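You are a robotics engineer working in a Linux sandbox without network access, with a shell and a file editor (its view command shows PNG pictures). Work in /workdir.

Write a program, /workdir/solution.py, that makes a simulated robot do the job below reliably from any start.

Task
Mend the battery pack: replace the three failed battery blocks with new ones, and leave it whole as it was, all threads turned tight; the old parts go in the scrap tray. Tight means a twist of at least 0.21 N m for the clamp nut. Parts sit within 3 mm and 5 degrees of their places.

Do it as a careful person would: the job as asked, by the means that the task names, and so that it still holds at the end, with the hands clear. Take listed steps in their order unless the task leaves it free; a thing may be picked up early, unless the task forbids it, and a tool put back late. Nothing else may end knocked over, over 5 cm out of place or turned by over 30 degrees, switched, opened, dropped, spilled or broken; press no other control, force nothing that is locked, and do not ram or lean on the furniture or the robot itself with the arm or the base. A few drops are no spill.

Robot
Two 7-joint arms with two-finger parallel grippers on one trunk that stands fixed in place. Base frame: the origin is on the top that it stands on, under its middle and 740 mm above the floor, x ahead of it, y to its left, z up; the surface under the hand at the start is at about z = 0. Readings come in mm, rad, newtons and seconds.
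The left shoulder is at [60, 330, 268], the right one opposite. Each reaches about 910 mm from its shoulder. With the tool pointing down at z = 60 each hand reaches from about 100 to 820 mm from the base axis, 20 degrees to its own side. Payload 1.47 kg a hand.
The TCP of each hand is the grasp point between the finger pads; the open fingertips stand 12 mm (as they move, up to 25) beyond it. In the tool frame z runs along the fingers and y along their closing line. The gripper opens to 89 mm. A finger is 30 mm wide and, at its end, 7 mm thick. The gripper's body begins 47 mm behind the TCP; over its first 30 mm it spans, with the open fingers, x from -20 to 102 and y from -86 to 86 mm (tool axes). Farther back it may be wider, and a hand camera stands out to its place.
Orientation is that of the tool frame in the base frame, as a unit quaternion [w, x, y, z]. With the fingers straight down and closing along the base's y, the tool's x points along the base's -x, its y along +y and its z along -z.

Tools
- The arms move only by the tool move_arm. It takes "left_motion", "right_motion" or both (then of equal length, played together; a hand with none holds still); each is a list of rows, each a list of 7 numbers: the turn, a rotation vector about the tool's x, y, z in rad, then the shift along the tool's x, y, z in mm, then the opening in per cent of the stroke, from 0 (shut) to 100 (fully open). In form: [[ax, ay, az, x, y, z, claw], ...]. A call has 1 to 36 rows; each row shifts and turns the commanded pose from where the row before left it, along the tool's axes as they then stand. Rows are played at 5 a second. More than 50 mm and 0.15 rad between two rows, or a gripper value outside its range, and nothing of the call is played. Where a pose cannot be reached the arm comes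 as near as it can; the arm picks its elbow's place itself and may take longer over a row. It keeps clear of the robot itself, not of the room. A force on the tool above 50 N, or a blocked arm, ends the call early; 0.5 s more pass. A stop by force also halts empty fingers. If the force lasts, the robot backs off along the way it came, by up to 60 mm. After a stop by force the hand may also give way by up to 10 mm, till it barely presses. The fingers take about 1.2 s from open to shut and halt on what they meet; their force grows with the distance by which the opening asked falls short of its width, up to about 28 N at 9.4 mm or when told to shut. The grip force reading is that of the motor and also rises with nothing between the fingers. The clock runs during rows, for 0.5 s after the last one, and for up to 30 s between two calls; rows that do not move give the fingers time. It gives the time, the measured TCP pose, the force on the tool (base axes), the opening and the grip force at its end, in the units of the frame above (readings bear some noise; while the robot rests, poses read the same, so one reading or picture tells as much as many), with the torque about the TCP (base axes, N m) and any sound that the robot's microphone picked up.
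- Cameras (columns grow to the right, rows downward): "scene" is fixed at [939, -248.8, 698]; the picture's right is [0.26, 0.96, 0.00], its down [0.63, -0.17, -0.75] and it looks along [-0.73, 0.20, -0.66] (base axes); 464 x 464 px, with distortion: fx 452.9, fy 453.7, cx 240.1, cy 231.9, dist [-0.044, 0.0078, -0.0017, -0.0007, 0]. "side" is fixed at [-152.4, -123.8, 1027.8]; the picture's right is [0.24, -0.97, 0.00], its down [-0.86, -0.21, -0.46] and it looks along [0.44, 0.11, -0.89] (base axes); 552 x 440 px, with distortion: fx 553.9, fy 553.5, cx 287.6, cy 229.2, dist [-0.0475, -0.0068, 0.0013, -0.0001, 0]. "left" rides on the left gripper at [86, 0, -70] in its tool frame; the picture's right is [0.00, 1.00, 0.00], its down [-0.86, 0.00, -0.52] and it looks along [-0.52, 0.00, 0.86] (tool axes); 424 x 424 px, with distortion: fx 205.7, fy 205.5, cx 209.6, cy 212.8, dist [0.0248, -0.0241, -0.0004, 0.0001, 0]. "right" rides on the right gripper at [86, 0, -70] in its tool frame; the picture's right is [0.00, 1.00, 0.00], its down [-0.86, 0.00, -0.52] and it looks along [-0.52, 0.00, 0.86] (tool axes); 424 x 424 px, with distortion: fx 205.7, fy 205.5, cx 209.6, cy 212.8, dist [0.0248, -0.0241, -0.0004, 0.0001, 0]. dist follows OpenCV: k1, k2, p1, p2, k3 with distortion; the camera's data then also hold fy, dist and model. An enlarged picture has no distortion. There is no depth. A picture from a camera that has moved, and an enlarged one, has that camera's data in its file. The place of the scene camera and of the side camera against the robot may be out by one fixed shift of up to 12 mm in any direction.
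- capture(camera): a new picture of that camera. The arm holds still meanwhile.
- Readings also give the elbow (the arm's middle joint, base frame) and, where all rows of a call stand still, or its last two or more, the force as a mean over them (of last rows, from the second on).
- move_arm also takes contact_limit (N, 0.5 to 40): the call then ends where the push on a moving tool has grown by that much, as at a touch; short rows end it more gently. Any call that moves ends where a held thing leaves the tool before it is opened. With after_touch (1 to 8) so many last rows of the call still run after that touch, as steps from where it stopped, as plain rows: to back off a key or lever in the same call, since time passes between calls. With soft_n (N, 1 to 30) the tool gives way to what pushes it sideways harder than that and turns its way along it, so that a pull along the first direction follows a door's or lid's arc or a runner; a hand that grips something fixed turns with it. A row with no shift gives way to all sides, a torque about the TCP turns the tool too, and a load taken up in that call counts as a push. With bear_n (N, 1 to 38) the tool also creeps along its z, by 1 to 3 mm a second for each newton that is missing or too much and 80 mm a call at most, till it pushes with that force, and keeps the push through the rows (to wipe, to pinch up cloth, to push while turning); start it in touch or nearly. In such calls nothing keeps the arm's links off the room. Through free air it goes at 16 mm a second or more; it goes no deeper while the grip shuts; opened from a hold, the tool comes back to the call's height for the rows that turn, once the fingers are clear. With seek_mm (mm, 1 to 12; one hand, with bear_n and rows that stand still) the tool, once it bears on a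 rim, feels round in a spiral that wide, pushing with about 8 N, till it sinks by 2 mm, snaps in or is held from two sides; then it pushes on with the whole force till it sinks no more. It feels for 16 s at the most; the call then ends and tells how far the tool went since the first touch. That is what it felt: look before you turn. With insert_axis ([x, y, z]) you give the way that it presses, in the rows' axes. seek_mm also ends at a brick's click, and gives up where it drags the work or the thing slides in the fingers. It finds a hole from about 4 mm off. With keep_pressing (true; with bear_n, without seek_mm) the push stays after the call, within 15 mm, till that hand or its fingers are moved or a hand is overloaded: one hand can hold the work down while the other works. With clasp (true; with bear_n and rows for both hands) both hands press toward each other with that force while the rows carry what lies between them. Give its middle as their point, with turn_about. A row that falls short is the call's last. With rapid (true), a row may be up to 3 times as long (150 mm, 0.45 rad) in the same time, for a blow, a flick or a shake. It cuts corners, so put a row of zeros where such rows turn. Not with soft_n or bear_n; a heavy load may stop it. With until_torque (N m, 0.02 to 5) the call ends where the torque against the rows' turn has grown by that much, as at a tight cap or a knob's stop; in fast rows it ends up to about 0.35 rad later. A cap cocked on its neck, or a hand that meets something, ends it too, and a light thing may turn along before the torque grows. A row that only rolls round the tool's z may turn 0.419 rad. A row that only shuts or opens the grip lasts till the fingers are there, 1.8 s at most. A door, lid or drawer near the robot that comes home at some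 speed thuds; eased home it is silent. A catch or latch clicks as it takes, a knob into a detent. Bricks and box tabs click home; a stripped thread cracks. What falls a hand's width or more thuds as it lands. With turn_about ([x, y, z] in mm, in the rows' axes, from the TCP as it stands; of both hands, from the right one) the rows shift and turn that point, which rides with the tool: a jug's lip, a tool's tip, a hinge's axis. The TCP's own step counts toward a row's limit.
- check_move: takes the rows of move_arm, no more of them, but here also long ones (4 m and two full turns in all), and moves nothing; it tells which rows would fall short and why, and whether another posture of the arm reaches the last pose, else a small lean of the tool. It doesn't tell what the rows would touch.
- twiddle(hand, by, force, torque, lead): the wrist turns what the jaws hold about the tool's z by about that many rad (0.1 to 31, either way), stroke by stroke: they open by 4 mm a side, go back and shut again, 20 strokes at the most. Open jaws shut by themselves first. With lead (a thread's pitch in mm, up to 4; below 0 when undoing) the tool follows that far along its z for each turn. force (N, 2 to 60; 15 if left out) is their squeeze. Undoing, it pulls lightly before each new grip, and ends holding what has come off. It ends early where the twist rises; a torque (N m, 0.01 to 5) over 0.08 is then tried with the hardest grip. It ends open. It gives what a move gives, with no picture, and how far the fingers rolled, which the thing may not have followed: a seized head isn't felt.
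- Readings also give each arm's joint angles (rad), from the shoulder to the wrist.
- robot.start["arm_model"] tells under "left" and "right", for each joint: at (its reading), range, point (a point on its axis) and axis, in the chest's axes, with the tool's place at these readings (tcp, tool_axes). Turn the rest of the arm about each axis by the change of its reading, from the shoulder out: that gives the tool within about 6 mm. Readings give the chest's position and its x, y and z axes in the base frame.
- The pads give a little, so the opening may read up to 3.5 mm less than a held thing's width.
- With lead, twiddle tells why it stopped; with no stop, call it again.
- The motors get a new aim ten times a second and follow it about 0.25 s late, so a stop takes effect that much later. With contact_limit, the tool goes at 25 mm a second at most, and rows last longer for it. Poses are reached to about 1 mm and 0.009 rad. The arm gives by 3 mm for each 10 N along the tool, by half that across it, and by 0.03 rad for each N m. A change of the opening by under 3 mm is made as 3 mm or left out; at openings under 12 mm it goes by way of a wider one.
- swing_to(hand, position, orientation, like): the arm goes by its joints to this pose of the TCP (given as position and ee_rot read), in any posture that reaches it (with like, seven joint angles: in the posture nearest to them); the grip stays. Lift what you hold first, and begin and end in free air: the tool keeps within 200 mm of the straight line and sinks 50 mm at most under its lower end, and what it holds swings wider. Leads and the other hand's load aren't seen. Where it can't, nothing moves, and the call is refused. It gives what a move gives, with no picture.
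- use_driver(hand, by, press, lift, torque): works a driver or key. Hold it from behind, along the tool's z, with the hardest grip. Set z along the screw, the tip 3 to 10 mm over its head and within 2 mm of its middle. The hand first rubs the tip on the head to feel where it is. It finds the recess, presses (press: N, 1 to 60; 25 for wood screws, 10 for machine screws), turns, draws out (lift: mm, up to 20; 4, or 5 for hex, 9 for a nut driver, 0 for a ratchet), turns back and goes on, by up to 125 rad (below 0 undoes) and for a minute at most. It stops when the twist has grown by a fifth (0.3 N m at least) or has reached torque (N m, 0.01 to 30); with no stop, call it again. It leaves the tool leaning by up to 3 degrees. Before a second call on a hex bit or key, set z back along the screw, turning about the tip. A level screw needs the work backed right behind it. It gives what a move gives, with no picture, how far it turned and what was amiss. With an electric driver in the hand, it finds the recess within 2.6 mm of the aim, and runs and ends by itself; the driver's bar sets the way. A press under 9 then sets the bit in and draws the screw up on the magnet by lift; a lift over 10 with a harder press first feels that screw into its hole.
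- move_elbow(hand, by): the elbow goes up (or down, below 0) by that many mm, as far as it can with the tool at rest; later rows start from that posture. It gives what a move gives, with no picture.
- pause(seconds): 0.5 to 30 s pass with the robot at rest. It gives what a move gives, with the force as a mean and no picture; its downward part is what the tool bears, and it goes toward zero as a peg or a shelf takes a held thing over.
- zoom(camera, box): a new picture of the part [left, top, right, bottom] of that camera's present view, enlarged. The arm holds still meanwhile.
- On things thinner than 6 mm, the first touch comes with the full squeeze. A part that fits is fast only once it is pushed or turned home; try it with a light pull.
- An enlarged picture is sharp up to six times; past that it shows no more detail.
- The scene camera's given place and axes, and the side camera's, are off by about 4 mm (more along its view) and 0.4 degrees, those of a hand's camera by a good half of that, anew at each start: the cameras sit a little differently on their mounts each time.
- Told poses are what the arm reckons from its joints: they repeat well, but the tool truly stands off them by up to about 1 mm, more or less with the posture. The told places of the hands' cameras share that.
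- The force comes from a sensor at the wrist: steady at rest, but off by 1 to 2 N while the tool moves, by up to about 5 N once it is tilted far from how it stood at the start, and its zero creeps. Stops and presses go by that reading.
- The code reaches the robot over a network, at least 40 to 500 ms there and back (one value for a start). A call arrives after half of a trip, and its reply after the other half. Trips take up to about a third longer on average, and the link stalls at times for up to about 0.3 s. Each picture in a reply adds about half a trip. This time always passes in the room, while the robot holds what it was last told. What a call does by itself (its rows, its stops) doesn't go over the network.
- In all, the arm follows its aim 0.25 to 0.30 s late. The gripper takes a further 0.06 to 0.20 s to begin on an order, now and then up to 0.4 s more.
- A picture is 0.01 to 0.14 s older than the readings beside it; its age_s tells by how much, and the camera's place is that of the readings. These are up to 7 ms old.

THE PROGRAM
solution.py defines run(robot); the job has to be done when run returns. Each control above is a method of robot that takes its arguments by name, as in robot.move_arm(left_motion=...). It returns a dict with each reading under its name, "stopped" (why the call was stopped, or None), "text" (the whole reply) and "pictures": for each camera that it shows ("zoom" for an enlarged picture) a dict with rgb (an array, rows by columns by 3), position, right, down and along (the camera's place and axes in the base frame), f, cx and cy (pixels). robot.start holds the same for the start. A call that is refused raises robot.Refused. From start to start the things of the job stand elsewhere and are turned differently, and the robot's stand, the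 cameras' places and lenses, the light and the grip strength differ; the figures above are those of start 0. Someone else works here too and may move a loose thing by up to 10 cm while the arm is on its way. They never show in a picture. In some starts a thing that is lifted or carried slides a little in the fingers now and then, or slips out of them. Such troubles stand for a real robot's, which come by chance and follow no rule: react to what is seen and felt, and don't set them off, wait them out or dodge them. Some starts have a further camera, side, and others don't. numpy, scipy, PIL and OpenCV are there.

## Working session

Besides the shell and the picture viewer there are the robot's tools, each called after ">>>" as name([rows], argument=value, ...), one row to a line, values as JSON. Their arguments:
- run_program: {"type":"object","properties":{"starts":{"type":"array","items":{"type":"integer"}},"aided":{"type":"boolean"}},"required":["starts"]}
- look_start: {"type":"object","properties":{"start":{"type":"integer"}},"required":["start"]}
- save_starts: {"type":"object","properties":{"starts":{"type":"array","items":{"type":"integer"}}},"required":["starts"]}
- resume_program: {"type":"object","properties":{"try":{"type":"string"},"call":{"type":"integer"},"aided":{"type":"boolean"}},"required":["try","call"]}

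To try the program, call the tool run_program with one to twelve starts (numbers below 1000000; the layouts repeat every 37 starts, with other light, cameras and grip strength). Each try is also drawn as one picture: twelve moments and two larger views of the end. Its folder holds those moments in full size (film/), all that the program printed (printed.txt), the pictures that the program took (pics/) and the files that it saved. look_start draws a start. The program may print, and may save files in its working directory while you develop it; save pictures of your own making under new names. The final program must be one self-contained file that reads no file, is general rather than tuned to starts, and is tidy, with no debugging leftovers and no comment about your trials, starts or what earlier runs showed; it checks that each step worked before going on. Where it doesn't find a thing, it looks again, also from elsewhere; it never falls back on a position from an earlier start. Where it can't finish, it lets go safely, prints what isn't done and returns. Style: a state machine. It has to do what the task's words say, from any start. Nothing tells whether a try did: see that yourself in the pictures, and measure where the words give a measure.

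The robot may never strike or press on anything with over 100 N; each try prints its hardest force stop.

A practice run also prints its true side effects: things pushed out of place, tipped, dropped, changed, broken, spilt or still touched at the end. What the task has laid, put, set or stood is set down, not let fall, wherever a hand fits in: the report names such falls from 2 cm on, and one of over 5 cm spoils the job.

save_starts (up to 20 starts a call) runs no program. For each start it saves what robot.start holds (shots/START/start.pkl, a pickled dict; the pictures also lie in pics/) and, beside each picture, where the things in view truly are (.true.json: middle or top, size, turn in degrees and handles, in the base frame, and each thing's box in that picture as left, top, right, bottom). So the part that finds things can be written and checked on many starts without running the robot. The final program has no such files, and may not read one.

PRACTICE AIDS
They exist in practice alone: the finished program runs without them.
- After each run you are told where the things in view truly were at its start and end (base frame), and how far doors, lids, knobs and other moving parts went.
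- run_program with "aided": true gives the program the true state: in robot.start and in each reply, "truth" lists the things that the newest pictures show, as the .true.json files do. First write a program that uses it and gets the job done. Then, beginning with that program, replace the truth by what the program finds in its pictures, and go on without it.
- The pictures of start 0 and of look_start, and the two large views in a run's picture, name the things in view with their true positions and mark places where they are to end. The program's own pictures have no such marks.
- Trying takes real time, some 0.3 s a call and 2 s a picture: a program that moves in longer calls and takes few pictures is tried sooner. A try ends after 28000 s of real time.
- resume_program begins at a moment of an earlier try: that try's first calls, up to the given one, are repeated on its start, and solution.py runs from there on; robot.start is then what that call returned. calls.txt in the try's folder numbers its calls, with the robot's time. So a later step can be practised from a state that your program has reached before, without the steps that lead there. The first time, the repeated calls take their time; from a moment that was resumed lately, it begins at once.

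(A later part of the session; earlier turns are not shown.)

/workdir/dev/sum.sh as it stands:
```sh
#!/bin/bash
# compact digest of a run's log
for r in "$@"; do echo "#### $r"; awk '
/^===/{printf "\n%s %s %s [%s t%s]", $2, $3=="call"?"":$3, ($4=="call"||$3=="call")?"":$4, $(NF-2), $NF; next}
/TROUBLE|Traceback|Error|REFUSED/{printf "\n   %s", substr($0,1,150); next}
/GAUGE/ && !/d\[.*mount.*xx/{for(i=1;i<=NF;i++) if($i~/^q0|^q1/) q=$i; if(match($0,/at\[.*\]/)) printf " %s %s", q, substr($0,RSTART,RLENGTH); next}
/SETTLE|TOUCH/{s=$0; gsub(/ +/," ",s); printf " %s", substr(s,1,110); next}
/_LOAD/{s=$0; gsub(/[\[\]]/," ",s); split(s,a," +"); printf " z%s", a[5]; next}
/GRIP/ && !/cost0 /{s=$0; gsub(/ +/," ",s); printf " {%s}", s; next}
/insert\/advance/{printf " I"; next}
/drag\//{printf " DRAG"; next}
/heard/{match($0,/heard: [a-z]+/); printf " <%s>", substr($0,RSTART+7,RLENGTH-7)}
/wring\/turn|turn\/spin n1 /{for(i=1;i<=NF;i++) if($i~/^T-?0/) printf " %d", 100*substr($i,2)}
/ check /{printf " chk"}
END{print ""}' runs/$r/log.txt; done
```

>>> run_program(starts=[80,81,82,83,85,87,88,89], aided=true)

```text
start 80: the program ran to its end; ended at 965 s after 475 calls; force stops 0; side effects: none; picture: runs/038_start80/film.png
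truly, at the start (base frame, mm): battery block middle [206.0, 418.0, 33.0], turned 12.0 degrees; battery block middle [315.0, 53.0, 39.0], turned -90.0 degrees; battery block middle [375.0, 430.0, 33.0], turned -125.0 degrees; battery block middle [315.0, -31.0, 39.0], turned -90.0 degrees; battery block middle [315.0, -73.0, 39.0], turned -90.0 degrees; battery block middle [263.0, 273.0, 33.0], turned -154.0 degrees; clamp bar middle [315.0, -10.0, 80.0], turned -90.0 degrees; red bus bar middle [353.0, -10.0, 84.0], turned -90.0 degrees; black bus bar middle [277.0, -10.0, 84.0], turned -90.0 degrees; clamp nut middle [315.0, 130.0, 91.0], turned -90.0 degrees; clamp nut middle [315.0, -150.0, 91.0], turned -90.0 degrees; failed battery block middle [315.0, 95.0, 39.0], turned -90.0 degrees; failed battery block middle [315.0, 11.0, 39.0], turned -90.0 degrees; failed battery block middle [315.0, -115.0, 39.0], turned -90.0 degrees; scrap tray top [295.0, -340.0, 4.0], turned -90.0 degrees; leaflet middle [570.0, -138.0, 133.0], turned -92.0 degrees
truly, at the end (base frame, mm): battery block middle [315.0, -116.0, 39.0], turned -90.0 degrees; battery block middle [315.0, 53.0, 39.0], turned -90.0 degrees; battery block middle [315.0, 95.0, 39.0], turned -90.0 degrees; battery block middle [315.0, -31.0, 39.0], turned -90.0 degrees; battery block middle [315.0, -73.0, 39.0], turned -90.0 degrees; battery block middle [315.0, 11.0, 39.0], turned -90.0 degrees; clamp bar middle [195.0, -50.0, 12.0], turned 90.0 degrees; red bus bar middle [353.0, -10.0, 84.0], turned -90.0 degrees; black bus bar middle [130.0, 66.0, 12.0], turned -90.0 degrees; clamp nut middle [440.0, 159.0, 15.0], turned -42.0 degrees; clamp nut middle [480.0, -460.0, 15.0], turned 91.0 degrees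; failed battery block middle [351.0, -411.0, 37.0], turned -90.0 degrees; failed battery block middle [240.0, -271.0, 37.0], turned -90.0 degrees; failed battery block middle [386.0, -309.0, 37.0], turned -180.0 degrees; scrap tray top [295.0, -340.0, 4.0], turned -90.0 degrees; scrap tray middle [295.0, -340.0, 20.0], turned -90.0 degrees
FIT_BAR: the right arm did not get there
FIT_BAR: the right arm did not get there
FIT_BAR: the right arm did not get there
FIT_BAR: the right arm did not get there
FIT_BAR: the right arm did not get there
FIT_BAR: the right arm did not get there
FIT_BAR: the right arm did not get there
FIT_BAR: the right arm did not get there
FIT_BAR: the right arm did not get there
FIT_BAR: the right arm did not get there
FIT_BAR: the right arm did not get there
FIT_BAR: the right arm did not get there
FIT_BAR: the right arm did not get there
FIT_BAR: the right arm did not get there
FIT_BAR: the right arm did not get there
FIT_BAR: the right arm did not get there
FIT_BAR: the right arm did not get there
FIT_BAR: the right arm did not get there
FIT_BAR: the right arm did not get there
FIT_BAR: the right arm did not get there
FIT_BAR: the right arm did not get there
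FIT_BAR: the right arm did not get there
FIT_BAR: the right arm did not get there
FIT_BAR: the right arm did not get there
FIT_BAR: the right arm did not get there
FIT_BAR: the right arm did not get there
Not done: fit bar (black bus bar), fit bar (clamp bar), start nut (clamp nut), start nut (clamp nut), tighten nut (clamp nut), tighten nut (clamp nut)
clock 965 calls 475

start 81: the program ran to its end; ended at 2169 s after 988 calls; force stops 0; side effects: none; picture: runs/038_start81/film.png
truly, at the start (base frame, mm): battery block middle [300.0, 260.0, 33.0], turned -126.0 degrees; battery block middle [315.0, 103.0, 39.0], turned -90.0 degrees; battery block middle [411.0, 550.0, 33.0], turned -71.0 degrees; battery block middle [315.0, 19.0, 39.0], turned -90.0 degrees; battery block middle [315.0, -23.0, 39.0], turned -90.0 degrees; battery block middle [433.0, 233.0, 33.0], turned 163.0 degrees; clamp bar middle [315.0, 40.0, 80.0], turned -90.0 degrees; red bus bar middle [353.0, 40.0, 84.0], turned -90.0 degrees; black bus bar middle [277.0, 40.0, 84.0], turned -90.0 degrees; clamp nut middle [315.0, 180.0, 91.0], turned -90.0 degrees; clamp nut middle [315.0, -100.0, 91.0], turned -90.0 degrees; failed battery block middle [315.0, 145.0, 39.0], turned -90.0 degrees; failed battery block middle [315.0, 61.0, 39.0], turned -90.0 degrees; failed battery block middle [315.0, -65.0, 39.0], turned -90.0 degrees; scrap tray top [295.0, -290.0, 4.0], turned -90.0 degrees; leaflet middle [587.0, -44.0, 133.0], turned -91.0 degrees
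truly, at the end (base frame, mm): battery block middle [314.0, -65.0, 39.0], turned -90.0 degrees; battery block middle [315.0, 103.0, 39.0], turned -90.0 degrees; battery block middle [314.0, 62.0, 39.0], turned -90.0 degrees; battery block middle [315.0, 19.0, 39.0], turned -90.0 degrees; battery block middle [315.0, -23.0, 39.0], turned -90.0 degrees; battery block middle [315.0, 146.0, 39.0], turned -90.0 degrees; clamp bar middle [314.0, 41.0, 80.0], turned -90.0 degrees; red bus bar middle [353.0, 40.0, 84.0], turned -90.0 degrees; black bus bar middle [277.0, 40.0, 84.0], turned 90.0 degrees; clamp nut middle [315.0, 180.0, 91.0], turned 173.0 degrees; clamp nut middle [315.0, -100.0, 91.0], turned 100.0 degrees; failed battery block middle [350.0, -360.0, 37.0], turned -90.0 degrees; failed battery block middle [240.0, -221.0, 37.0], turned -90.0 degrees; failed battery block middle [386.0, -257.0, 37.0], turned -180.0 degrees; scrap tray top [295.0, -290.0, 4.0], turned -90.0 degrees; scrap tray middle [295.0, -290.0, 20.0], turned -90.0 degrees
PUT_ASIDE: the new block met something on its way down
PUT_ASIDE: the new block met something on its way down
PUT_ASIDE: the new block met something on its way down
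PUT_ASIDE: the new block met something on its way down
CLEAR_AWAY: the fingers did not close on the clamp nut
FIT_BAR: the right arm did not get there
FIT_BAR: the clamp bar does not go into its place
FIT_BAR: the clamp bar does not go into its place
The pack is mended.
clock 2169 calls 988

start 82: the program ran to its end; ended at 1010 s after 521 calls; force stops 0; side effects: none; picture: runs/038_start82/film.png
truly, at the start (base frame, mm): battery block middle [344.0, 248.0, 33.0], turned 105.0 degrees; battery block middle [365.0, 3.0, 39.0], turned -90.0 degrees; battery block middle [452.0, 353.0, 33.0], turned -84.0 degrees; battery block middle [365.0, -81.0, 39.0], turned -90.0 degrees; battery block middle [365.0, -123.0, 39.0], turned -90.0 degrees; battery block middle [188.0, -4.0, 33.0], turned 28.0 degrees; clamp bar middle [365.0, -60.0, 80.0], turned -90.0 degrees; red bus bar middle [403.0, -60.0, 84.0], turned -90.0 degrees; black bus bar middle [327.0, -60.0, 84.0], turned -90.0 degrees; clamp nut middle [365.0, 80.0, 91.0], turned -90.0 degrees; clamp nut middle [365.0, -200.0, 91.0], turned -90.0 degrees; failed battery block middle [365.0, 45.0, 39.0], turned -90.0 degrees; failed battery block middle [365.0, -39.0, 39.0], turned -90.0 degrees; failed battery block middle [365.0, -165.0, 39.0], turned -90.0 degrees; scrap tray top [345.0, -390.0, 4.0], turned -90.0 degrees; battery cradle middle [365.0, -60.0, 43.0], turned -90.0 degrees
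truly, at the end (base frame, mm): battery block middle [365.0, 45.0, 39.0], turned -90.0 degrees; battery block middle [365.0, 3.0, 39.0], turned -90.0 degrees; battery block middle [364.0, -39.0, 39.0], turned -90.0 degrees; battery block middle [365.0, -81.0, 39.0], turned -90.0 degrees; battery block middle [365.0, -123.0, 39.0], turned -90.0 degrees; battery block middle [364.0, -165.0, 39.0], turned -90.0 degrees; clamp bar middle [364.0, -59.0, 80.0], turned -90.0 degrees; red bus bar middle [403.0, -60.0, 84.0], turned -90.0 degrees; black bus bar middle [327.0, -60.0, 84.0], turned -90.0 degrees; clamp nut middle [365.0, 80.0, 91.0], turned -146.0 degrees; clamp nut middle [365.0, -200.0, 91.0], turned 9.0 degrees; failed battery block middle [399.0, -461.0, 37.0], turned 90.0 degrees; failed battery block middle [256.0, -355.0, 37.0], turned -180.0 degrees; failed battery block middle [433.0, -357.0, 37.0], turned -180.0 degrees; scrap tray top [345.0, -390.0, 4.0], turned -90.0 degrees; scrap tray middle [345.0, -390.0, 20.0], turned -90.0 degrees
The pack is mended.
clock 1009 calls 521

start 83: the program ran to its end; ended at 952 s after 515 calls; force stops 0; side effects: none; picture: runs/038_start83/film.png
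truly, at the start (base frame, mm): battery block middle [498.0, 324.0, 33.0], turned -132.0 degrees; battery block middle [365.0, 103.0, 39.0], turned -90.0 degrees; battery block middle [487.0, 214.0, 33.0], turned -156.0 degrees; battery block middle [365.0, 19.0, 39.0], turned -90.0 degrees; battery block middle [365.0, -23.0, 39.0], turned -90.0 degrees; battery block middle [362.0, 364.0, 33.0], turned 176.0 degrees; clamp bar middle [365.0, 40.0, 80.0], turned -90.0 degrees; red bus bar middle [403.0, 40.0, 84.0], turned -90.0 degrees; black bus bar middle [327.0, 40.0, 84.0], turned -90.0 degrees; clamp nut middle [365.0, 180.0, 91.0], turned -90.0 degrees; clamp nut middle [365.0, -100.0, 91.0], turned -90.0 degrees; failed battery block middle [365.0, 145.0, 39.0], turned -90.0 degrees; failed battery block middle [365.0, 61.0, 39.0], turned -90.0 degrees; failed battery block middle [365.0, -65.0, 39.0], turned -90.0 degrees; scrap tray top [345.0, -290.0, 4.0], turned -90.0 degrees; battery cradle middle [365.0, 40.0, 43.0], turned -90.0 degrees
truly, at the end (base frame, mm): battery block middle [365.0, -65.0, 39.0], turned -90.0 degrees; battery block middle [365.0, 103.0, 39.0], turned -90.0 degrees; battery block middle [365.0, 61.0, 39.0], turned -90.0 degrees; battery block middle [365.0, 19.0, 39.0], turned -90.0 degrees; battery block middle [365.0, -23.0, 39.0], turned -90.0 degrees; battery block middle [365.0, 145.0, 39.0], turned -90.0 degrees; clamp bar middle [364.0, 41.0, 80.0], turned -90.0 degrees; red bus bar middle [403.0, 40.0, 84.0], turned -90.0 degrees; black bus bar middle [327.0, 40.0, 84.0], turned -90.0 degrees; clamp nut middle [365.0, 180.0, 91.0], turned -47.0 degrees; clamp nut middle [365.0, -100.0, 91.0], turned 141.0 degrees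; failed battery block middle [400.0, -360.0, 37.0], turned -90.0 degrees; failed battery block middle [290.0, -220.0, 37.0], turned -90.0 degrees; failed battery block middle [439.0, -256.0, 37.0], turned 180.0 degrees; scrap tray top [345.0, -290.0, 4.0], turned -90.0 degrees; scrap tray middle [345.0, -290.0, 20.0], turned -90.0 degrees
The pack is mended.
clock 952 calls 515

start 85: the program ran to its end; ended at 1225 s after 682 calls; force stops 0; side effects: none; picture: runs/038_start85/film.png
truly, at the start (base frame, mm): battery block middle [225.0, 169.0, 33.0], turned -10.0 degrees; battery block middle [365.0, 153.0, 39.0], turned -90.0 degrees; battery block middle [412.0, 419.0, 33.0], turned 1.0 degrees; battery block middle [365.0, 69.0, 39.0], turned -90.0 degrees; battery block middle [365.0, 27.0, 39.0], turned -90.0 degrees; battery block middle [474.0, 194.0, 33.0], turned 167.0 degrees; clamp bar middle [365.0, 90.0, 80.0], turned -90.0 degrees; red bus bar middle [403.0, 90.0, 84.0], turned -90.0 degrees; black bus bar middle [327.0, 90.0, 84.0], turned -90.0 degrees; clamp nut middle [365.0, 230.0, 91.0], turned -90.0 degrees; clamp nut middle [365.0, -50.0, 91.0], turned -90.0 degrees; failed battery block middle [365.0, 195.0, 39.0], turned -90.0 degrees; failed battery block middle [365.0, 111.0, 39.0], turned -90.0 degrees; failed battery block middle [365.0, -15.0, 39.0], turned -90.0 degrees; scrap tray top [345.0, -240.0, 4.0], turned -90.0 degrees; battery cradle middle [365.0, 90.0, 43.0], turned -90.0 degrees
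truly, at the end (base frame, mm): battery block middle [365.0, 111.0, 39.0], turned -90.0 degrees; battery block middle [364.0, 153.0, 39.0], turned -90.0 degrees; battery block middle [365.0, 196.0, 39.0], turned -90.0 degrees; battery block middle [365.0, 69.0, 39.0], turned -90.0 degrees; battery block middle [365.0, 27.0, 39.0], turned -90.0 degrees; battery block middle [365.0, -15.0, 39.0], turned -90.0 degrees; clamp bar middle [364.0, 89.0, 80.0], turned -90.0 degrees; red bus bar middle [403.0, 90.0, 84.0], turned -90.0 degrees; black bus bar middle [327.0, 90.0, 84.0], turned -90.0 degrees; clamp nut middle [364.0, 230.0, 91.0], turned 62.0 degrees; clamp nut middle [365.0, -50.0, 91.0], turned 93.0 degrees; failed battery block middle [401.0, -310.0, 37.0], turned -90.0 degrees; failed battery block middle [290.0, -170.0, 37.0], turned -90.0 degrees; failed battery block middle [437.0, -204.0, 37.0], turned 180.0 degrees; scrap tray top [345.0, -240.0, 4.0], turned -90.0 degrees
PUT_ASIDE: the black bus bar slipped out of the fingers
The pack is mended.
clock 1225 calls 682

start 87: the program ran to its end; ended at 906 s after 503 calls; force stops 0; side effects: none; picture: runs/038_start87/film.png
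truly, at the start (base frame, mm): battery block middle [221.0, 169.0, 33.0], turned 5.0 degrees; battery block middle [365.0, 3.0, 39.0], turned -90.0 degrees; battery block middle [329.0, 225.0, 33.0], turned 164.0 degrees; battery block middle [365.0, -81.0, 39.0], turned -90.0 degrees; battery block middle [365.0, -123.0, 39.0], turned -90.0 degrees; battery block middle [412.0, 318.0, 33.0], turned 16.0 degrees; clamp bar middle [365.0, -60.0, 80.0], turned -90.0 degrees; red bus bar middle [403.0, -60.0, 84.0], turned -90.0 degrees; black bus bar middle [327.0, -60.0, 84.0], turned -90.0 degrees; clamp nut middle [365.0, 80.0, 91.0], turned -90.0 degrees; clamp nut middle [365.0, -200.0, 91.0], turned -90.0 degrees; failed battery block middle [365.0, 45.0, 39.0], turned -90.0 degrees; failed battery block middle [365.0, -39.0, 39.0], turned -90.0 degrees; failed battery block middle [365.0, -165.0, 39.0], turned -90.0 degrees; scrap tray top [345.0, -390.0, 4.0], turned -90.0 degrees; leaflet middle [584.0, -3.0, 133.0], turned -79.0 degrees
truly, at the end (base frame, mm): battery block middle [365.0, -165.0, 39.0], turned -90.0 degrees; battery block middle [365.0, 3.0, 39.0], turned -90.0 degrees; battery block middle [364.0, -39.0, 39.0], turned -90.0 degrees; battery block middle [365.0, -81.0, 39.0], turned -90.0 degrees; battery block middle [365.0, -123.0, 39.0], turned -90.0 degrees; battery block middle [365.0, 46.0, 39.0], turned -90.0 degrees; clamp bar middle [364.0, -60.0, 80.0], turned -90.0 degrees; red bus bar middle [403.0, -60.0, 84.0], turned -90.0 degrees; black bus bar middle [327.0, -60.0, 84.0], turned -90.0 degrees; clamp nut middle [365.0, 80.0, 91.0], turned -8.0 degrees; clamp nut middle [365.0, -200.0, 91.0], turned 89.0 degrees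; failed battery block middle [400.0, -460.0, 37.0], turned 90.0 degrees; failed battery block middle [256.0, -356.0, 37.0], turned -180.0 degrees; failed battery block middle [435.0, -358.0, 37.0], turned 180.0 degrees; scrap tray top [345.0, -390.0, 4.0], turned -90.0 degrees; scrap tray middle [345.0, -390.0, 20.0], turned -90.0 degrees
The pack is mended.
clock 906 calls 503

start 88: the program ran to its end; ended at 991 s after 559 calls; force stops 0; side effects: none; picture: runs/038_start88/film.png
truly, at the start (base frame, mm): battery block middle [356.0, 336.0, 33.0], turned 40.0 degrees; battery block middle [365.0, 53.0, 39.0], turned -90.0 degrees; battery block middle [478.0, 286.0, 33.0], turned -4.0 degrees; battery block middle [365.0, -31.0, 39.0], turned -90.0 degrees; battery block middle [365.0, -73.0, 39.0], turned -90.0 degrees; battery block middle [224.0, 260.0, 33.0], turned -143.0 degrees; clamp bar middle [365.0, -10.0, 80.0], turned -90.0 degrees; red bus bar middle [403.0, -10.0, 84.0], turned -90.0 degrees; black bus bar middle [327.0, -10.0, 84.0], turned -90.0 degrees; clamp nut middle [365.0, 130.0, 91.0], turned -90.0 degrees; clamp nut middle [365.0, -150.0, 91.0], turned -90.0 degrees; failed battery block middle [365.0, 95.0, 39.0], turned -90.0 degrees; failed battery block middle [365.0, 11.0, 39.0], turned -90.0 degrees; failed battery block middle [365.0, -115.0, 39.0], turned -90.0 degrees; scrap tray top [345.0, -340.0, 4.0], turned -90.0 degrees; scrap tray middle [345.0, -340.0, 20.0], turned -90.0 degrees
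truly, at the end (base frame, mm): battery block middle [365.0, 95.0, 39.0], turned -90.0 degrees; battery block middle [365.0, 53.0, 39.0], turned -90.0 degrees; battery block middle [364.0, -115.0, 39.0], turned -90.0 degrees; battery block middle [365.0, -31.0, 39.0], turned -90.0 degrees; battery block middle [365.0, -73.0, 39.0], turned -90.0 degrees; battery block middle [364.0, 11.0, 39.0], turned -90.0 degrees; clamp bar middle [364.0, -11.0, 80.0], turned -90.0 degrees; red bus bar middle [403.0, -10.0, 84.0], turned -90.0 degrees; black bus bar middle [327.0, -10.0, 84.0], turned -90.0 degrees; clamp nut middle [365.0, 130.0, 91.0], turned -21.0 degrees; clamp nut middle [365.0, -150.0, 91.0], turned -115.0 degrees; failed battery block middle [402.0, -410.0, 37.0], turned 90.0 degrees; failed battery block middle [259.0, -304.0, 37.0], turned 180.0 degrees; failed battery block middle [417.0, -305.0, 37.0], turned 180.0 degrees; scrap tray top [345.0, -340.0, 4.0], turned -90.0 degrees; scrap tray middle [345.0, -340.0, 20.0], turned -90.0 degrees
The pack is mended.
clock 991 calls 559

start 89: the program ran to its end; ended at 999 s after 533 calls; force stops 0; side effects: none; picture: runs/038_start89/film.png
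truly, at the start (base frame, mm): battery block middle [406.0, 282.0, 33.0], turned -166.0 degrees; battery block middle [365.0, 103.0, 39.0], turned -90.0 degrees; battery block middle [273.0, 297.0, 33.0], turned -78.0 degrees; battery block middle [365.0, 19.0, 39.0], turned -90.0 degrees; battery block middle [365.0, -23.0, 39.0], turned -90.0 degrees; battery block middle [223.0, 432.0, 33.0], turned -52.0 degrees; clamp bar middle [365.0, 40.0, 80.0], turned -90.0 degrees; red bus bar middle [403.0, 40.0, 84.0], turned -90.0 degrees; black bus bar middle [327.0, 40.0, 84.0], turned -90.0 degrees; clamp nut middle [365.0, 180.0, 91.0], turned -90.0 degrees; clamp nut middle [365.0, -100.0, 91.0], turned -90.0 degrees; failed battery block middle [365.0, 145.0, 39.0], turned -90.0 degrees; failed battery block middle [365.0, 61.0, 39.0], turned -90.0 degrees; failed battery block middle [365.0, -65.0, 39.0], turned -90.0 degrees; scrap tray top [345.0, -290.0, 4.0], turned -90.0 degrees; leaflet middle [643.0, 93.0, 133.0], turned -91.0 degrees
truly, at the end (base frame, mm): battery block middle [366.0, -65.0, 39.0], turned -90.0 degrees; battery block middle [365.0, 103.0, 39.0], turned -90.0 degrees; battery block middle [366.0, 61.0, 39.0], turned -90.0 degrees; battery block middle [365.0, 19.0, 39.0], turned -90.0 degrees; battery block middle [365.0, -23.0, 39.0], turned -90.0 degrees; battery block middle [365.0, 145.0, 39.0], turned -90.0 degrees; clamp bar middle [365.0, 41.0, 80.0], turned -90.0 degrees; red bus bar middle [403.0, 40.0, 84.0], turned -90.0 degrees; black bus bar middle [327.0, 40.0, 84.0], turned -90.0 degrees; clamp nut middle [365.0, 180.0, 91.0], turned -95.0 degrees; clamp nut middle [365.0, -100.0, 91.0], turned 144.0 degrees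; failed battery block middle [256.0, -323.0, 37.0], turned -180.0 degrees; failed battery block middle [291.0, -220.0, 37.0], turned -90.0 degrees; failed battery block middle [434.0, -253.0, 37.0], turned 180.0 degrees; scrap tray top [345.0, -290.0, 4.0], turned -90.0 degrees; scrap tray middle [345.0, -290.0, 20.0], turned -90.0 degrees
The pack is mended.
clock 999 calls 533
```

```bash
cd /workdir; awk 'NR%10==1' tmp/mem.txt; dev/sum.sh 038_start80 038_start81 | cut -c1-230 | awk '!/calibrate|undo_nut|read_blocks|make_room/' | uniq | head -120
```

```text
03:34:40 Mem: 3984 313 3738 13 115 3671 0.01 0.09 0.17 1/131 8379
03:39:40 Mem: 3984 1548 2152 13 517 2435 1.45 1.15 0.59 3/168 8524
03:44:41 Mem: 3984 1462 2360 13 395 2522 0.33 1.15 0.80 1/167 8585
03:49:41 Mem: 3984 1457 2330 13 430 2527 0.32 0.52 0.61 2/168 8646
03:54:41 Mem: 3984 1496 1887 13 841 2488 0.42 0.59 0.63 1/167 8708
03:59:41 Mem: 3984 1537 1817 13 873 2447 0.35 0.43 0.54 2/168 8770
04:04:41 Mem: 3984 932 2648 13 647 3052 0.04 0.24 0.42 2/145 8859
04:09:42 Mem: 3984 497 3459 13 267 3487 0.03 0.11 0.31 2/133 8957
04:14:42 Mem: 3984 510 3497 13 201 3474 0.00 0.05 0.22 1/129 9017
04:19:42 Mem: 3984 470 3556 13 163 3514 0.01 0.03 0.16 2/130 9078
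04:24:42 Mem: 3984 466 3567 13 150 3518 0.00 0.00 0.10 1/129 9138
#### 038_start80

survey pack  [0 t0]
put_aside clamp nut [93 t219]
put_aside clamp nut [143 t322]
lift_bar clamp bar [149 t333]
put_aside clamp bar [157 t343]
lift_bar red bus [164 t359] <pop>
put_aside red bus [172 t369]
lift_bar black bus [178 t381] <pop>
put_aside black bus [188 t400]
scrap_block failed block [196 t412]
scrap_block failed block [211 t442]
scrap_block failed block [224 t464]
fit_block new block [240 t494] z1.78 I z0.23 I z-0.22 I
fit_block new block [265 t544] chk z0.25 I
fit_block new block [283 t576] z1.03 I
fit_bar red bus [299 t610] z-0. I <snap>
fit_bar black bus [319 t644]
   !!! TROUBLE fit_bar the right arm did not get there
recover   [323 t656]
fit_bar black bus [327 t658]
   !!! TROUBLE fit_bar the right arm did not get there
recover   [329 t667]
fit_bar black bus [333 t669]
   !!! TROUBLE fit_bar the right arm did not get there
recover   [335 t678]
fit_bar black bus [339 t681]
   !!! TROUBLE fit_bar the right arm did not get there
recover   [341 t690]
fit_bar black bus [345 t694]
   !!! TROUBLE fit_bar the right arm did not get there
recover   [347 t703]
fit_bar black bus [351 t706]
   !!! TROUBLE fit_bar the right arm did not get there
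recover   [353 t715]
fit_bar black bus [357 t717]
   !!! TROUBLE fit_bar the right arm did not get there
recover   [359 t727]
fit_bar black bus [363 t729]
   !!! TROUBLE fit_bar the right arm did not get there
recover   [365 t739]
fit_bar black bus [369 t741]
   !!! TROUBLE fit_bar the right arm did not get there
recover   [371 t751]
fit_bar black bus [375 t754]
   !!! TROUBLE fit_bar the right arm did not get there
recover   [377 t764]
fit_bar black bus [381 t766]
   !!! TROUBLE fit_bar the right arm did not get there
recover   [383 t776]
fit_bar black bus [387 t779]
   !!! TROUBLE fit_bar the right arm did not get there
recover   [389 t788]
fit_bar black bus [393 t791]
   !!! TROUBLE fit_bar the right arm did not get there
recover   [395 t799]
fit_bar black bus [399 t802]
   !!! TROUBLE fit_bar the right arm did not get there
recover   [401 t811]
fit_bar black bus [405 t814]
   !!! TROUBLE fit_bar the right arm did not get there
recover   [407 t823]
fit_bar black bus [411 t826]
   !!! TROUBLE fit_bar the right arm did not get there
recover   [413 t836]
fit_bar black bus [417 t838]
   !!! TROUBLE fit_bar the right arm did not get there
recover   [419 t848]
fit_bar black bus [423 t850]
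   !!! TROUBLE fit_bar the right arm did not get there
recover   [425 t858]
fit_bar black bus [429 t861]
   !!! TROUBLE fit_bar the right arm did not get there
recover   [431 t869]
fit_bar black bus [435 t872]
   !!! TROUBLE fit_bar the right arm did not get there
recover   [437 t882]
fit_bar black bus [441 t885]
   !!! TROUBLE fit_bar the right arm did not get there
recover   [443 t894]
fit_bar black bus [447 t898]
   !!! TROUBLE fit_bar the right arm did not get there
recover   [449 t908]
fit_bar black bus [453 t910]
   !!! TROUBLE fit_bar the right arm did not get there
recover   [455 t920]
fit_bar black bus [459 t922]
   !!! TROUBLE fit_bar the right arm did not get there
recover   [461 t932]
fit_bar black bus [465 t935]
   !!! TROUBLE fit_bar the right arm did not get there
recover   [467 t945]
fit_bar black bus [471 t948]
   !!! TROUBLE fit_bar the right arm did not get there
#### 038_start81

survey pack  [0 t0]
put_aside clamp nut [91 t253]
put_aside clamp nut [146 t390]
lift_bar clamp bar [153 t405]
put_aside clamp bar [163 t429]
lift_bar red bus [169 t444] <pop>
put_aside red bus [178 t460]
lift_bar black bus [184 t475] <pop>
put_aside black bus [196 t503]
scrap_block failed block [202 t517]
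scrap_block failed block [218 t559]
scrap_block failed block [232 t588]
fit_block new block [247 t624] { GRIP left new block table cost34 width25.2 open45.2 steps0 tool[ 465.04 569.46 67.64 -161.28] lean15 wind168}
put_aside new block [256 t647]
   !!! TROUBLE put_aside the new block met something on its way down
recover   [260 t656]
put_aside new block [262 t659]
   !!! TROUBLE put_aside the new block met something on its way down
recover   [266 t668]
put_aside new block [268 t671]
   !!! TROUBLE put_aside the new block met something on its way down
recover   [273 t680]
put_aside new block [275 t684]
```

```bash
cd /workdir && awk '/=== fit_bar black/{p=1} p' runs/038_start80/log.txt | cut -c1-420 | sed -n '1,20p'; grep MAKE_ROOM runs/038_start80/log.txt; awk '/=== put_aside black/{p=1} p' runs/038_start80/log.txt | cut -c1-260 | sed -n '1,12p'; grep -n "^32[0-3] " runs/038_start80/calls.txt | cut -c1-700
```

```text
=== fit_bar black bus bar call 319 t 644
320 648.9 l travel/fly n20  p[331.9, 500.2, 381.4] y171.4 j-26 F[-0.1 -0.2 -0.4] T0.0 w36.4
321 650.0 l POSTURE move_elbow use/park p[332.2, 499.5, 381.2] j[ -7. -31. -17. 119.  -9.  91. -31.] e[-51.1, 332.9, 544.0]
   GRIP right black bus bar table cost0 width16.0 open36 steps0 tool[129.36  65.75  28.5  -89.84] lean0 wind170
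323 655.7 r travel/fly n25  p[127.6, 125.8, 215.8] y-89.6 j-10 F[0.  0.2 0.9] T-0.03 w35.6 right hand out of reach, approached as far as the arm can: row 23 (row 23: the arm would meet the other arm; short by 31.0 mm and 0.0 rad)
!!! TROUBLE fit_bar the right arm did not get there
=== recover  call 323 t 656
324 656.6 r recover/set_fingers n1  p[127.9, 125.5, 215.8] y-89.7 j-10 F[0.1 0.2 0.8] T-0.03 w35.6
325 658.1 r unwind/fly n4  p[126.8, 125.0, 353.2] y-89.7 j-12 F[-0.1  0.1  0.8] T-0.02 w35.6
326 660.2 r POSTURE swing_to recover/unwind p[409.0, -278.8, 391.7] j[  8. -25.   3. 114.  -3.  88.  -3.] e[-12.9, -337.1, 555.9]
327 661.3 r POSTURE swing_to recover/unwind p[367.1, -426.3, 386.9] j[ -1. -31. -12. 119.  -6.  90.  -0.] e[-46.9, -338.9, 546.0]
=== fit_bar black bus bar call 327 t 658
   GRIP right black bus bar table cost0 width16.0 open36 steps0 tool[129.36  65.75  28.5  -89.84] lean0 wind170
329 666.8 r travel/fly n24  p[127.6, 125.1, 214.9] y-90.0 j-9 F[0.1 0.1 0.8] T-0.04 w35.6 right hand out of reach, approached as far as the arm can: row 22 (row 22: the arm would meet the other arm; short by 35.0 mm and 0.0 rad)
!!! TROUBLE fit_bar the right arm did not get there
=== recover  call 329 t 667
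330 667.7 r recover/set_fingers n1  p[127.5, 125.3, 215.0] y-89.5 j-10 F[0.1 0.3 0.7] T-0.04 w35.6
331 669.4 r unwind/fly n4  p[127.2, 124.6, 353.4] y-89.5 j-12 F[0.2 0.1 0.5] T-0.03 w35.6
332 671.2 r POSTURE swing_to recover/unwind p[399.3, -341.9, 391.1] j[  5. -27.  -3. 116.  -4.  89.  -2.] e[-26.8, -340.0, 552.9]
333 672.3 r POSTURE swing_to recover/unwind p[367.2, -426.1, 386.5] j[ -2. -31. -11. 119.  -5.  90.  -1.] e[-47.1, -335.8, 546.2]
   MAKE_ROOM [('clamp bar', 'left', [190.0, -40.0, 0.0, 90.0]), ('red bus bar', 'left', [465.0, 245.0, 0.0, 135.0]), ('black bus bar', 'right', [145.0, 155.0, 0.0, 75.0]), ('clamp nut', 'right', [480.0, -460.0, 0.0, -60.0]), ('clamp nut', 'left', [440.0, 160.0, 0.0, 60.0])]
=== put_aside black bus bar call 188 t 400
189 401.3 r POSTURE move_elbow can_go/route p[276.2, -10.3, 134.9] j[ 11. -11.  44. 142.  11.  46. -43.] e[33.1, -297.9, 562.9]
191 403.1 r travel/fly n5  p[128.7, 65.0, 119.9] y-89.8 j-17 F[ 0.3  0.4 -0.6] T-0.02 w16.0
   BRING_OVER [130.  65.   0.  90.] tilt 0
192 404.0 r advance/fly n1  p[129.1, 64.9, 120.3] y-89.8 j-17 F[ 0.1  0.3 -0.6] T-0.02 w16.0
193 408.7 r set_down/advance n13 [4] p[129.4, 65.7, 29.1] y-89.8 j7 F[ 0.1  0.4 -0.3] T-0.03 w16.0 stopped in row 13 (right hand): touch
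194 410.0 r let_go/set_fingers n1  p[129.4, 65.8, 29.0] y-89.8 j7 F[-0.1  0.3  0.7] T-0.01 w36.4
195 412.1 r rise/fly n7  p[129.5, 64.8, 107.0] y-89.8 j-14 F[-0.3  0.2  0.6] T-0.01 w36.4
   FIT set_down/sight v35 BLACK_BAR q0.77 d[-0.14  0.6  -0.    0.   -0.   -0.23] err[-1.24 -0.38 -0.  ] dyaw-0.1 tilt0  
=== scrap_block failed block call 196 t 412
   CPU 4.1
   GRIP right failed block pack cost0 width25.0 open28.4 steps0 tool[ 315.06 -115.42   67.5  -179.9 ] lean0 wind220
320:320 648.9 s move_arm
321:321 650.0 s move_elbow
322:322 650.2 s check_move
323:323 655.7 s move_arm
```

```bash
cd /workdir && dev/sum.sh 038_start81 | cut -c1-230 | awk '/put_aside new block \[275/{p=1} p'; awk '/=== fit_block/{p=1} p' runs/038_start81/log.txt | cut -c1-260 | sed -n '1,36p'
```

```text
put_aside new block [275 t684]
   !!! TROUBLE put_aside the new block met something on its way down
recover   [279 t692]
put_aside new block [281 t695]
search new block [287 t709]  SETTLE new block table [299.97 259.43 0. -36.04] tilt 0 err[-0.17 -0.51 -0.63] dyaw-0.0 tilt0
search new block [312 t753]  SETTLE new block table [480.19 375.47 0. -15. ] tilt 0 err[ 0.04 -0.5 -0.2 ] dyaw0.0 tilt0
search new block [337 t796]  SETTLE new block table [ 433.49 231.84 0. -107.41] tilt 1 err[ 0.03 -0.83 -0.38] dyaw-0.4 tilt0
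search black bus [361 t839]  SETTLE black bus bar table [461.95 337.87 0. -41.02] tilt 2 err[-0.28 -0.44 -0.38] dyaw-0.0 tilt0
search clamp nut [385 t879]  SETTLE clamp nut astray [388.96 321.13 44.27 103.55] tilt 177 err[-0.48 -0.54 14.3 ] dyaw0.0 tilt0
clear_away clamp nut [410 t921] { GRIP left clamp nut astray cost33 width18.0 open38.0 steps1 tool[401.91 317.84 60.56 163.47] lean32 wind166}
   !!! TROUBLE clear_away the fingers did not close on the clamp nut
recover   [418 t939]
search clamp nut [420 t942]  SETTLE clamp nut table [390.56 319.71 0. 72.93] tilt 3 err[-0.03 -0.94 -0.16] dyaw0.0 tilt0
fit_block new block [445 t986] z0.21 I
fit_block new block [459 t1018] z0.34 I
fit_block new block [474 t1051] z-0.25 I
fit_bar red bus [488 t1086]
   !!! TROUBLE fit_bar the right arm did not get there
recover   [492 t1099]
calibrate left arm [496 t1103] q0.95 at[314.66  39.98  82.    -0.04]
calibrate right arm [515 t1148] q0.98 at[315.55  39.69  82.     0.15]
fit_bar red bus [533 t1192] z-0.7 I <snap>
fit_bar black bus [552 t1236] z-0.5 I <snap>
fit_bar clamp bar [575 t1290] z1.19 I I I I I I I I I I I I I
   !!! TROUBLE fit_bar the clamp bar does not go into its place
recover   [631 t1406]
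put_aside clamp bar [632 t1407]
calibrate left arm [639 t1423] q0.94 at[314.72  39.91  82.    -0.03]
calibrate right arm [657 t1468] q0.95 at[315.43  39.69  82.     0.12]
fit_bar clamp bar [675 t1512] z0.43 I I I I I I I I I I I I I
   !!! TROUBLE fit_bar the clamp bar does not go into its place
recover   [728 t1621]
put_aside clamp bar [729 t1622]
calibrate left arm [735 t1636] q0.94 at[314.76  39.88  82.    -0.01]
calibrate right arm [755 t1687] q0.96 at[315.42  39.76  82.     0.17]
fit_bar clamp bar [772 t1731] z0.2 I  TOUCH -0.7
start_nut clamp nut [794 t1779] I
start_nut clamp nut [836 t1885] I -4 -3 -5 -5 -5 0 -5 0 -5 -5 0 -1 0 0 -5 -3 -3 0 -4 0 0 0 -5 0 0 0 0 -3 0 -6 1 1 -6 -3 -7 6 6 7 21
tighten_nut clamp nut [929 t2064] 4 1 5 3 1 6 6 8 10 6 9 14 11 11 10 12 11 11 17 18 18 21 21 20 18 23 22 30 28 34 48
tighten_nut clamp nut [971 t2132] 20 18 31 50
=== fit_block new block call 247 t 624
248 628.7 r travel/fly n11  p[330.9, -499.8, 379.8] y153.8 j3 F[ 0.3 -0.2  0.1] T-0.01 w44.5
   GRIP left new block table cost34 width25.2 open45.2 steps0 tool[ 465.04  569.46   67.64 -161.28] lean15 wind168
250 635.4 l travel/fly n24  p[465.9, 569.5, 110.1] y-161.6 j-23 F[0.  0.3 0.3] T-0.03 w45.2
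   FIT close_in/sight v45 NEW_BLOCK q0.99 d[-4.11 -1.07 -0.    0.   -0.    0.65] err[ 0.45  0.17 -0.  ] dyaw0.4 tilt0  
252 638.6 l advance/fly n1  p[461.9, 568.1, 110.2] y-160.8 j-22 F[-0.2 -0.1  0.1] T-0.01 w45.2
253 641.5 l close_in/advance n6 [4] p[461.9, 567.1, 67.1] y-161.0 j-32 F[-0.4  0.1  0. ] T-0.02 w45.2
   FIT close_in/sight v46 NEW_BLOCK q0.71 d[ 0.07 -0.02  0.    0.    0.   -0.03] err[0.52 0.18 0.  ] dyaw0.3 tilt0  
255 644.2 l squeeze/set_fingers n1  p[461.9, 567.5, 67.5] y-160.8 j-32 F[-0.2 -0.   0.2] T-0.01 w24.8
256 646.9 l rise/fly n8  p[461.9, 567.4, 157.9] y-160.8 j-14 F[-0.3  0.  -3.6] T-0.02 w24.8
=== put_aside new block call 256 t 647
258 650.5 l travel/fly n5  p[522.9, 517.2, 157.3] y-135.2 j32 F[-0.1  0.  -3.7] T-0.02 w24.8
   BRING_OVER [485. 480.   0.  45.] tilt 0
259 653.6 l set_down/advance n12 [4] p[522.8, 518.1, 118.9] y-135.2 j30 F[-0.2 -0.2 -3.4] T-0.02 w24.8 stopped in row 6 (left hand): touch
260 655.5 l advance/feel n8 [9] p[523.7, 518.9, 117.0] y-135.2 j30 F[ 0.  -0.2 -3.2] T-0.01 w24.8 stopped in row 3 (left hand): touch
!!! TROUBLE put_aside the new block met something on its way down
=== recover  call 260 t 656
261 656.8 l recover/set_fingers n1  p[523.6, 517.9, 117.2] y-135.2 j30 F[-0.1 -0.2 -3.3] T-0.01 w24.8
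262 658.8 l rise/fly n4  p[523.3, 518.2, 159.2] y-135.2 j31 F[-0.2  0.  -3.7] T-0.02 w24.8
=== put_aside new block call 262 t 659
264 662.8 l travel/fly n7  p[463.3, 520.0, 157.5] y-179.9 j-32 F[-0.3 -0.2 -3.4] T-0.01 w24.8
   BRING_OVER [410. 520.   0.  -0.] tilt 0
265 666.0 l set_down/advance n12 [4] p[464.0, 519.8, 115.4] y-179.9 j-39 F[-0.2 -0.1 -3.4] T-0.01 w24.8 stopped in row 7 (left hand): touch
266 667.7 l advance/feel n7 [9] p[465.5, 520.2, 115.6] y-179.9 j-39 F[ 0.2  0.  -1.1] T-0.01 w24.8 stopped in row 2 (left hand): touch
!!! TROUBLE put_aside the new block met something on its way down
=== recover  call 266 t 668
267 669.0 l recover/set_fingers n1  p[463.8, 520.0, 115.6] y-179.9 j-39 F[ 0.6  0.  -0.4] T0.01 w24.8
268 670.9 l rise/fly n4  p[463.5, 520.0, 156.1] y-179.9 j-32 F[-0.2 -0.1 -3.3] T-0.02 w24.8
=== put_aside new block call 268 t 671
270 674.2 l travel/fly n4  p[529.3, 429.9, 156.0] y-179.9 j-17 F[-0.1  0.  -3.2] T-0.01 w24.8
   BRING_OVER [475. 430.   0.  -0.] tilt 0
271 675.5 l advance/fly n1  p[528.9, 429.5, 156.2] y-179.9 j-17 F[-0.3 -0.1 -3.3] T-0.01 w24.8
272 678.6 l set_down/advance n12 [4] p[528.6, 430.1, 115.2] y-179.9 j-21 F[ 0.  -0.1 -3.3] T-0.01 w24.8 stopped in row 7 (left hand): touch
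273 680.4 l advance/feel n7 [9] p[533.1, 430.5, 115.4] y-179.9 j-22 F[1.1 0.5 0.9] T-0.03 w24.8 stopped in row 3 (left hand): touch
!!! TROUBLE put_aside the new block met something on its way down
=== recover  call 273 t 680
```

```bash
cd /workdir && grep MAKE_ROOM runs/038_start81/log.txt; awk '/=== fit_bar red/{p=1} p' runs/038_start81/log.txt | cut -c1-330 | sed -n '1,6p'; awk '/=== fit_bar clamp/{p=1} p' runs/038_start81/log.txt | cut -c1-200 | sed -n '1,44p'
```

```text
   MAKE_ROOM [('clamp bar', 'right', [195.0, 60.0, 0.0, 90.0]), ('red bus bar', 'right', [130.0, 65.0, 0.0, 90.0]), ('black bus bar', 'left', [470.0, 345.0, 0.0, 135.0]), ('clamp nut', 'right', [485.0, -335.0, 0.0, -60.0]), ('clamp nut', 'left', [390.0, 320.0, 0.0, 45.0])]
=== fit_bar red bus bar call 488 t 1086
489 1091.6 l travel/fly n19  p[330.3, 501.2, 379.4] y92.1 j-106 F[0.  0.  0.2] T-0.02 w28.4
490 1093.1 l POSTURE move_elbow use/park p[330.5, 500.4, 379.3] j[  -9.  -31.  -16.  119.   -8.   91. -111.] e[-47.9, 327.1, 545.0]
   GRIP right red bus bar table cost0 width16.0 open36 steps0 tool[130.46  65.92  28.5  -90.  ] lean0 wind170
492 1099.4 r travel/fly n25  p[131.8, 125.8, 209.3] y-90.1 j-9 F[ 0.3 -0.2  0.6] T0.0 w35.6 right hand out of reach, approached as far as the arm can: row 23 (row 23: the arm would meet the other arm; short by 26.0 mm and 0.0 rad)
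!!! TROUBLE fit_bar the right arm did not get there
=== fit_bar clamp bar call 575 t 1290
576 1295.9 l travel/fly n19  p[330.7, 498.7, 380.0] y175.3 j-15 F[ 0.  -0.6  0.6] T-0.03 w36.4
577 1297.6 l POSTURE move_elbow use/park p[330.8, 499.0, 380.8] j[ -4. -32. -19. 119. -10.  91. -25.] e[-53.9, 338.0, 543.1]
578 1299.1 r POSTURE move_elbow can_go/route p[330.5, -498.3, 381.6] j[ -9. -31. -16. 119.  -8.  91. -29.] e[-49.8, -327.9, 545.1]
   GRIP right clamp bar table cost0 width12.0 open32 steps0 tool[195.85  60.3   35.   -89.84] lean0 wind161
580 1305.6 r travel/fly n23  p[194.0, 125.0, 108.4] y-89.7 j-7 F[ 0.1 -0.8  0.4] T-0.02 w32.4
   FIT close_in/sight v132 CLAMP_BAR q0.81 d[ 0.64 -0.42  0.    0.    0.    0.01] err[0.27 0.94 0.  ] dyaw0.2 tilt0  
582 1309.0 r travel/fly n3  p[195.3, 59.7, 107.8] y-89.8 j-19 F[ 0.2 -0.4  0.2] T-0.01 w32.4
583 1310.3 r advance/fly n1  p[195.3, 59.7, 107.8] y-89.8 j-19 F[ 0.6 -0.6  0.1] T-0.02 w32.4
584 1313.0 r close_in/advance n6 [4] p[194.9, 60.4, 68.0] y-89.8 j-12 F[ 0.3 -0.3  0.3] T-0.01 w32.4
   FIT close_in/sight v133 CLAMP_BAR q0.86 d[ 0.   -0.17 -0.02  0.   -0.    0.02] err[ 0.02  0.3  -0.02] dyaw0.2 tilt0  
586 1316.2 r close_in/advance n4 [4] p[194.9, 59.7, 35.6] y-89.8 j-6 F[-0.2 -0.9  0.2] T-0.01 w32.4
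   FIT close_in/sight v134 CLAMP_BAR q0.00 d[ 0.   -0.49  0.02 -0.   -0.   -0.02] err[0.34 0.3  0.02] dyaw0.1 tilt0  
   FIT close_in/sight v134 CLAMP_BAR q0.76 d[ 0.   -0.6  -0.01 -0.   -0.   -0.31] err[ 0.38 -7.36 -0.01] dyaw0.1 tilt0  
588 1319.1 r squeeze/set_fingers n1  p[194.8, 59.6, 35.8] y-89.8 j-6 F[-0.2 -0.9  0.6] T-0.01 w12.1
589 1321.9 r rise/fly n8  p[194.7, 60.2, 131.7] y-89.7 j-22 F[ 0.1 -0.7 -1.1] T-0.02 w12.1
590 1324.1 r travel/fly n5  p[315.4, 53.5, 146.0] y-89.7 j-31 F[ 0.6 -0.6 -0.5] T-0.01 w12.1
591 1328.1 r feel_load/advance n13 [4] p[315.1, 53.2, 122.2] y-89.7 j-29 F[ 0.1 -0.6 -0.8] T-0.01 w12.1 stopped in row 13 (right hand): touch
592 1329.6 r rise/fly n2  p[314.9, 53.1, 145.9] y-89.7 j-31 F[ 0.3 -0.4 -1.5] T-0.02 w12.1
   FEEL_LOAD [-6.96  0.    1.19  0.   -0.08  0.  ]
593 1331.1 r travel/fly n2  p[315.2, 46.2, 146.6] y-89.8 j-32 F[ 0.1 -0.8 -0.8] T-0.02 w12.1
594 1333.8 r insert/advance n18 [4] p[315.2, 47.0, 122.0] y-89.7 j-30 F[ 0.3 -0.8 -0.4] T-0.03 w12.1 stopped in row 7 (right hand): touch
595 1335.4 r rise/fly n2  p[315.0, 46.6, 146.0] y-89.7 j-32 F[ 0.2 -0.4 -1.1] T-0.02 w12.1
596 1336.9 r travel/fly n2  p[315.4, 47.6, 146.6] y-89.7 j-32 F[ 0.3 -0.7 -1. ] T-0.02 w12.1
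597 1339.8 r insert/advance n18 [4] p[315.4, 48.5, 121.9] y-89.7 j-30 F[ 0.1 -0.2  2.5] T-0.03 w12.1 stopped in row 8 (right hand): touch
598 1341.4 r rise/fly n2  p[314.8, 47.4, 145.4] y-89.7 j-32 F[ 0.2 -0.4 -1. ] T-0.01 w12.1
599 1342.9 r travel/fly n2  p[315.4, 45.1, 146.1] y-89.7 j-32 F[ 0.2 -0.5 -1. ] T-0.02 w12.1
600 1345.7 r insert/advance n18 [4] p[315.9, 46.2, 121.8] y-89.7 j-30 F[-0.4 -0.2  0.6] T0.02 w12.1 stopped in row 8 (right hand): touch
601 1347.2 r rise/fly n2  p[315.2, 45.4, 145.2] y-89.7 j-32 F[ 0.   0.2 -1. ] T-0.01 w12.1
602 1348.8 r travel/fly n2  p[314.4, 46.9, 146.6] y-89.7 j-32 F[ 0.4 -0.6 -1.1] T-0.02 w12.1
603 1351.5 r insert/advance n18 [4] p[314.5, 46.9, 121.9] y-90.2 j-30 F[-0.7 -0.6  2.1] T0.04 w12.1 stopped in row 7 (right hand): touch
604 1353.0 r rise/fly n2  p[313.6, 46.2, 145.7] y-90.2 j-32 F[ 0.2 -0.5 -1.1] T-0.01 w12.1
605 1354.5 r travel/fly n2  p[317.1, 46.7, 145.9] y-90.2 j-32 F[-0.2 -0.7 -0.9] T-0.01 w12.1
606 1357.2 r insert/advance n18 [4] p[316.9, 47.6, 121.8] y-90.2 j-30 F[-0.2 -0.6  0.7] T0.01 w12.1 stopped in row 7 (right hand): touch
607 1358.8 r rise/fly n2  p[316.0, 46.1, 145.7] y-90.2 j-32 F[ 0.6 -0.5 -0.7] T-0.02 w12.1
608 1360.2 r travel/fly n2  p[316.0, 46.2, 146.3] y-89.7 j-32 F[ 0.2 -0.3 -0.7] T-0.03 w12.1
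609 1363.1 r insert/advance n18 [4] p[315.7, 47.7, 121.9] y-89.7 j-30 F[-0.3 -0.9  0.7] T-0.01 w12.1 stopped in row 8 (right hand): touch
610 1364.6 r rise/fly n2  p[315.2, 46.7, 145.1] y-89.7 j-32 F[ 0.3 -0.6 -0.7] T-0.02 w12.1
611 1366.2 r travel/fly n2  p[315.3, 46.8, 146.6] y-90.2 j-32 F[ 0.  -0.6 -0.7] T-0.02 w12.1
612 1368.9 r insert/advance n18 [4] p[315.7, 47.8, 121.8] y-90.2 j-30 F[-0.1 -0.4  0.6] T0.03 w12.1 stopped in row 7 (right hand): touch
613 1370.4 r rise/fly n2  p[315.3, 46.7, 145.5] y-90.2 j-32 F[-0.1 -0.4 -1. ] T-0.03 w12.1
614 1372.0 r travel/fly n2  p[314.3, 47.4, 145.6] y-89.7 j-32 F[-0.1 -1.2 -1.2] T-0.01 w12.1
615 1374.7 r insert/advance n18 [4] p[315.0, 48.0, 121.9] y-89.8 j-30 F[ 0.1 -0.1  0.1] T0.0 w12.1 stopped in row 7 (right hand): touch
616 1376.2 r rise/fly n2  p[314.4, 47.1, 145.8] y-89.8 j-32 F[ 0.  -1.  -1.2] T-0.03 w12.1
```

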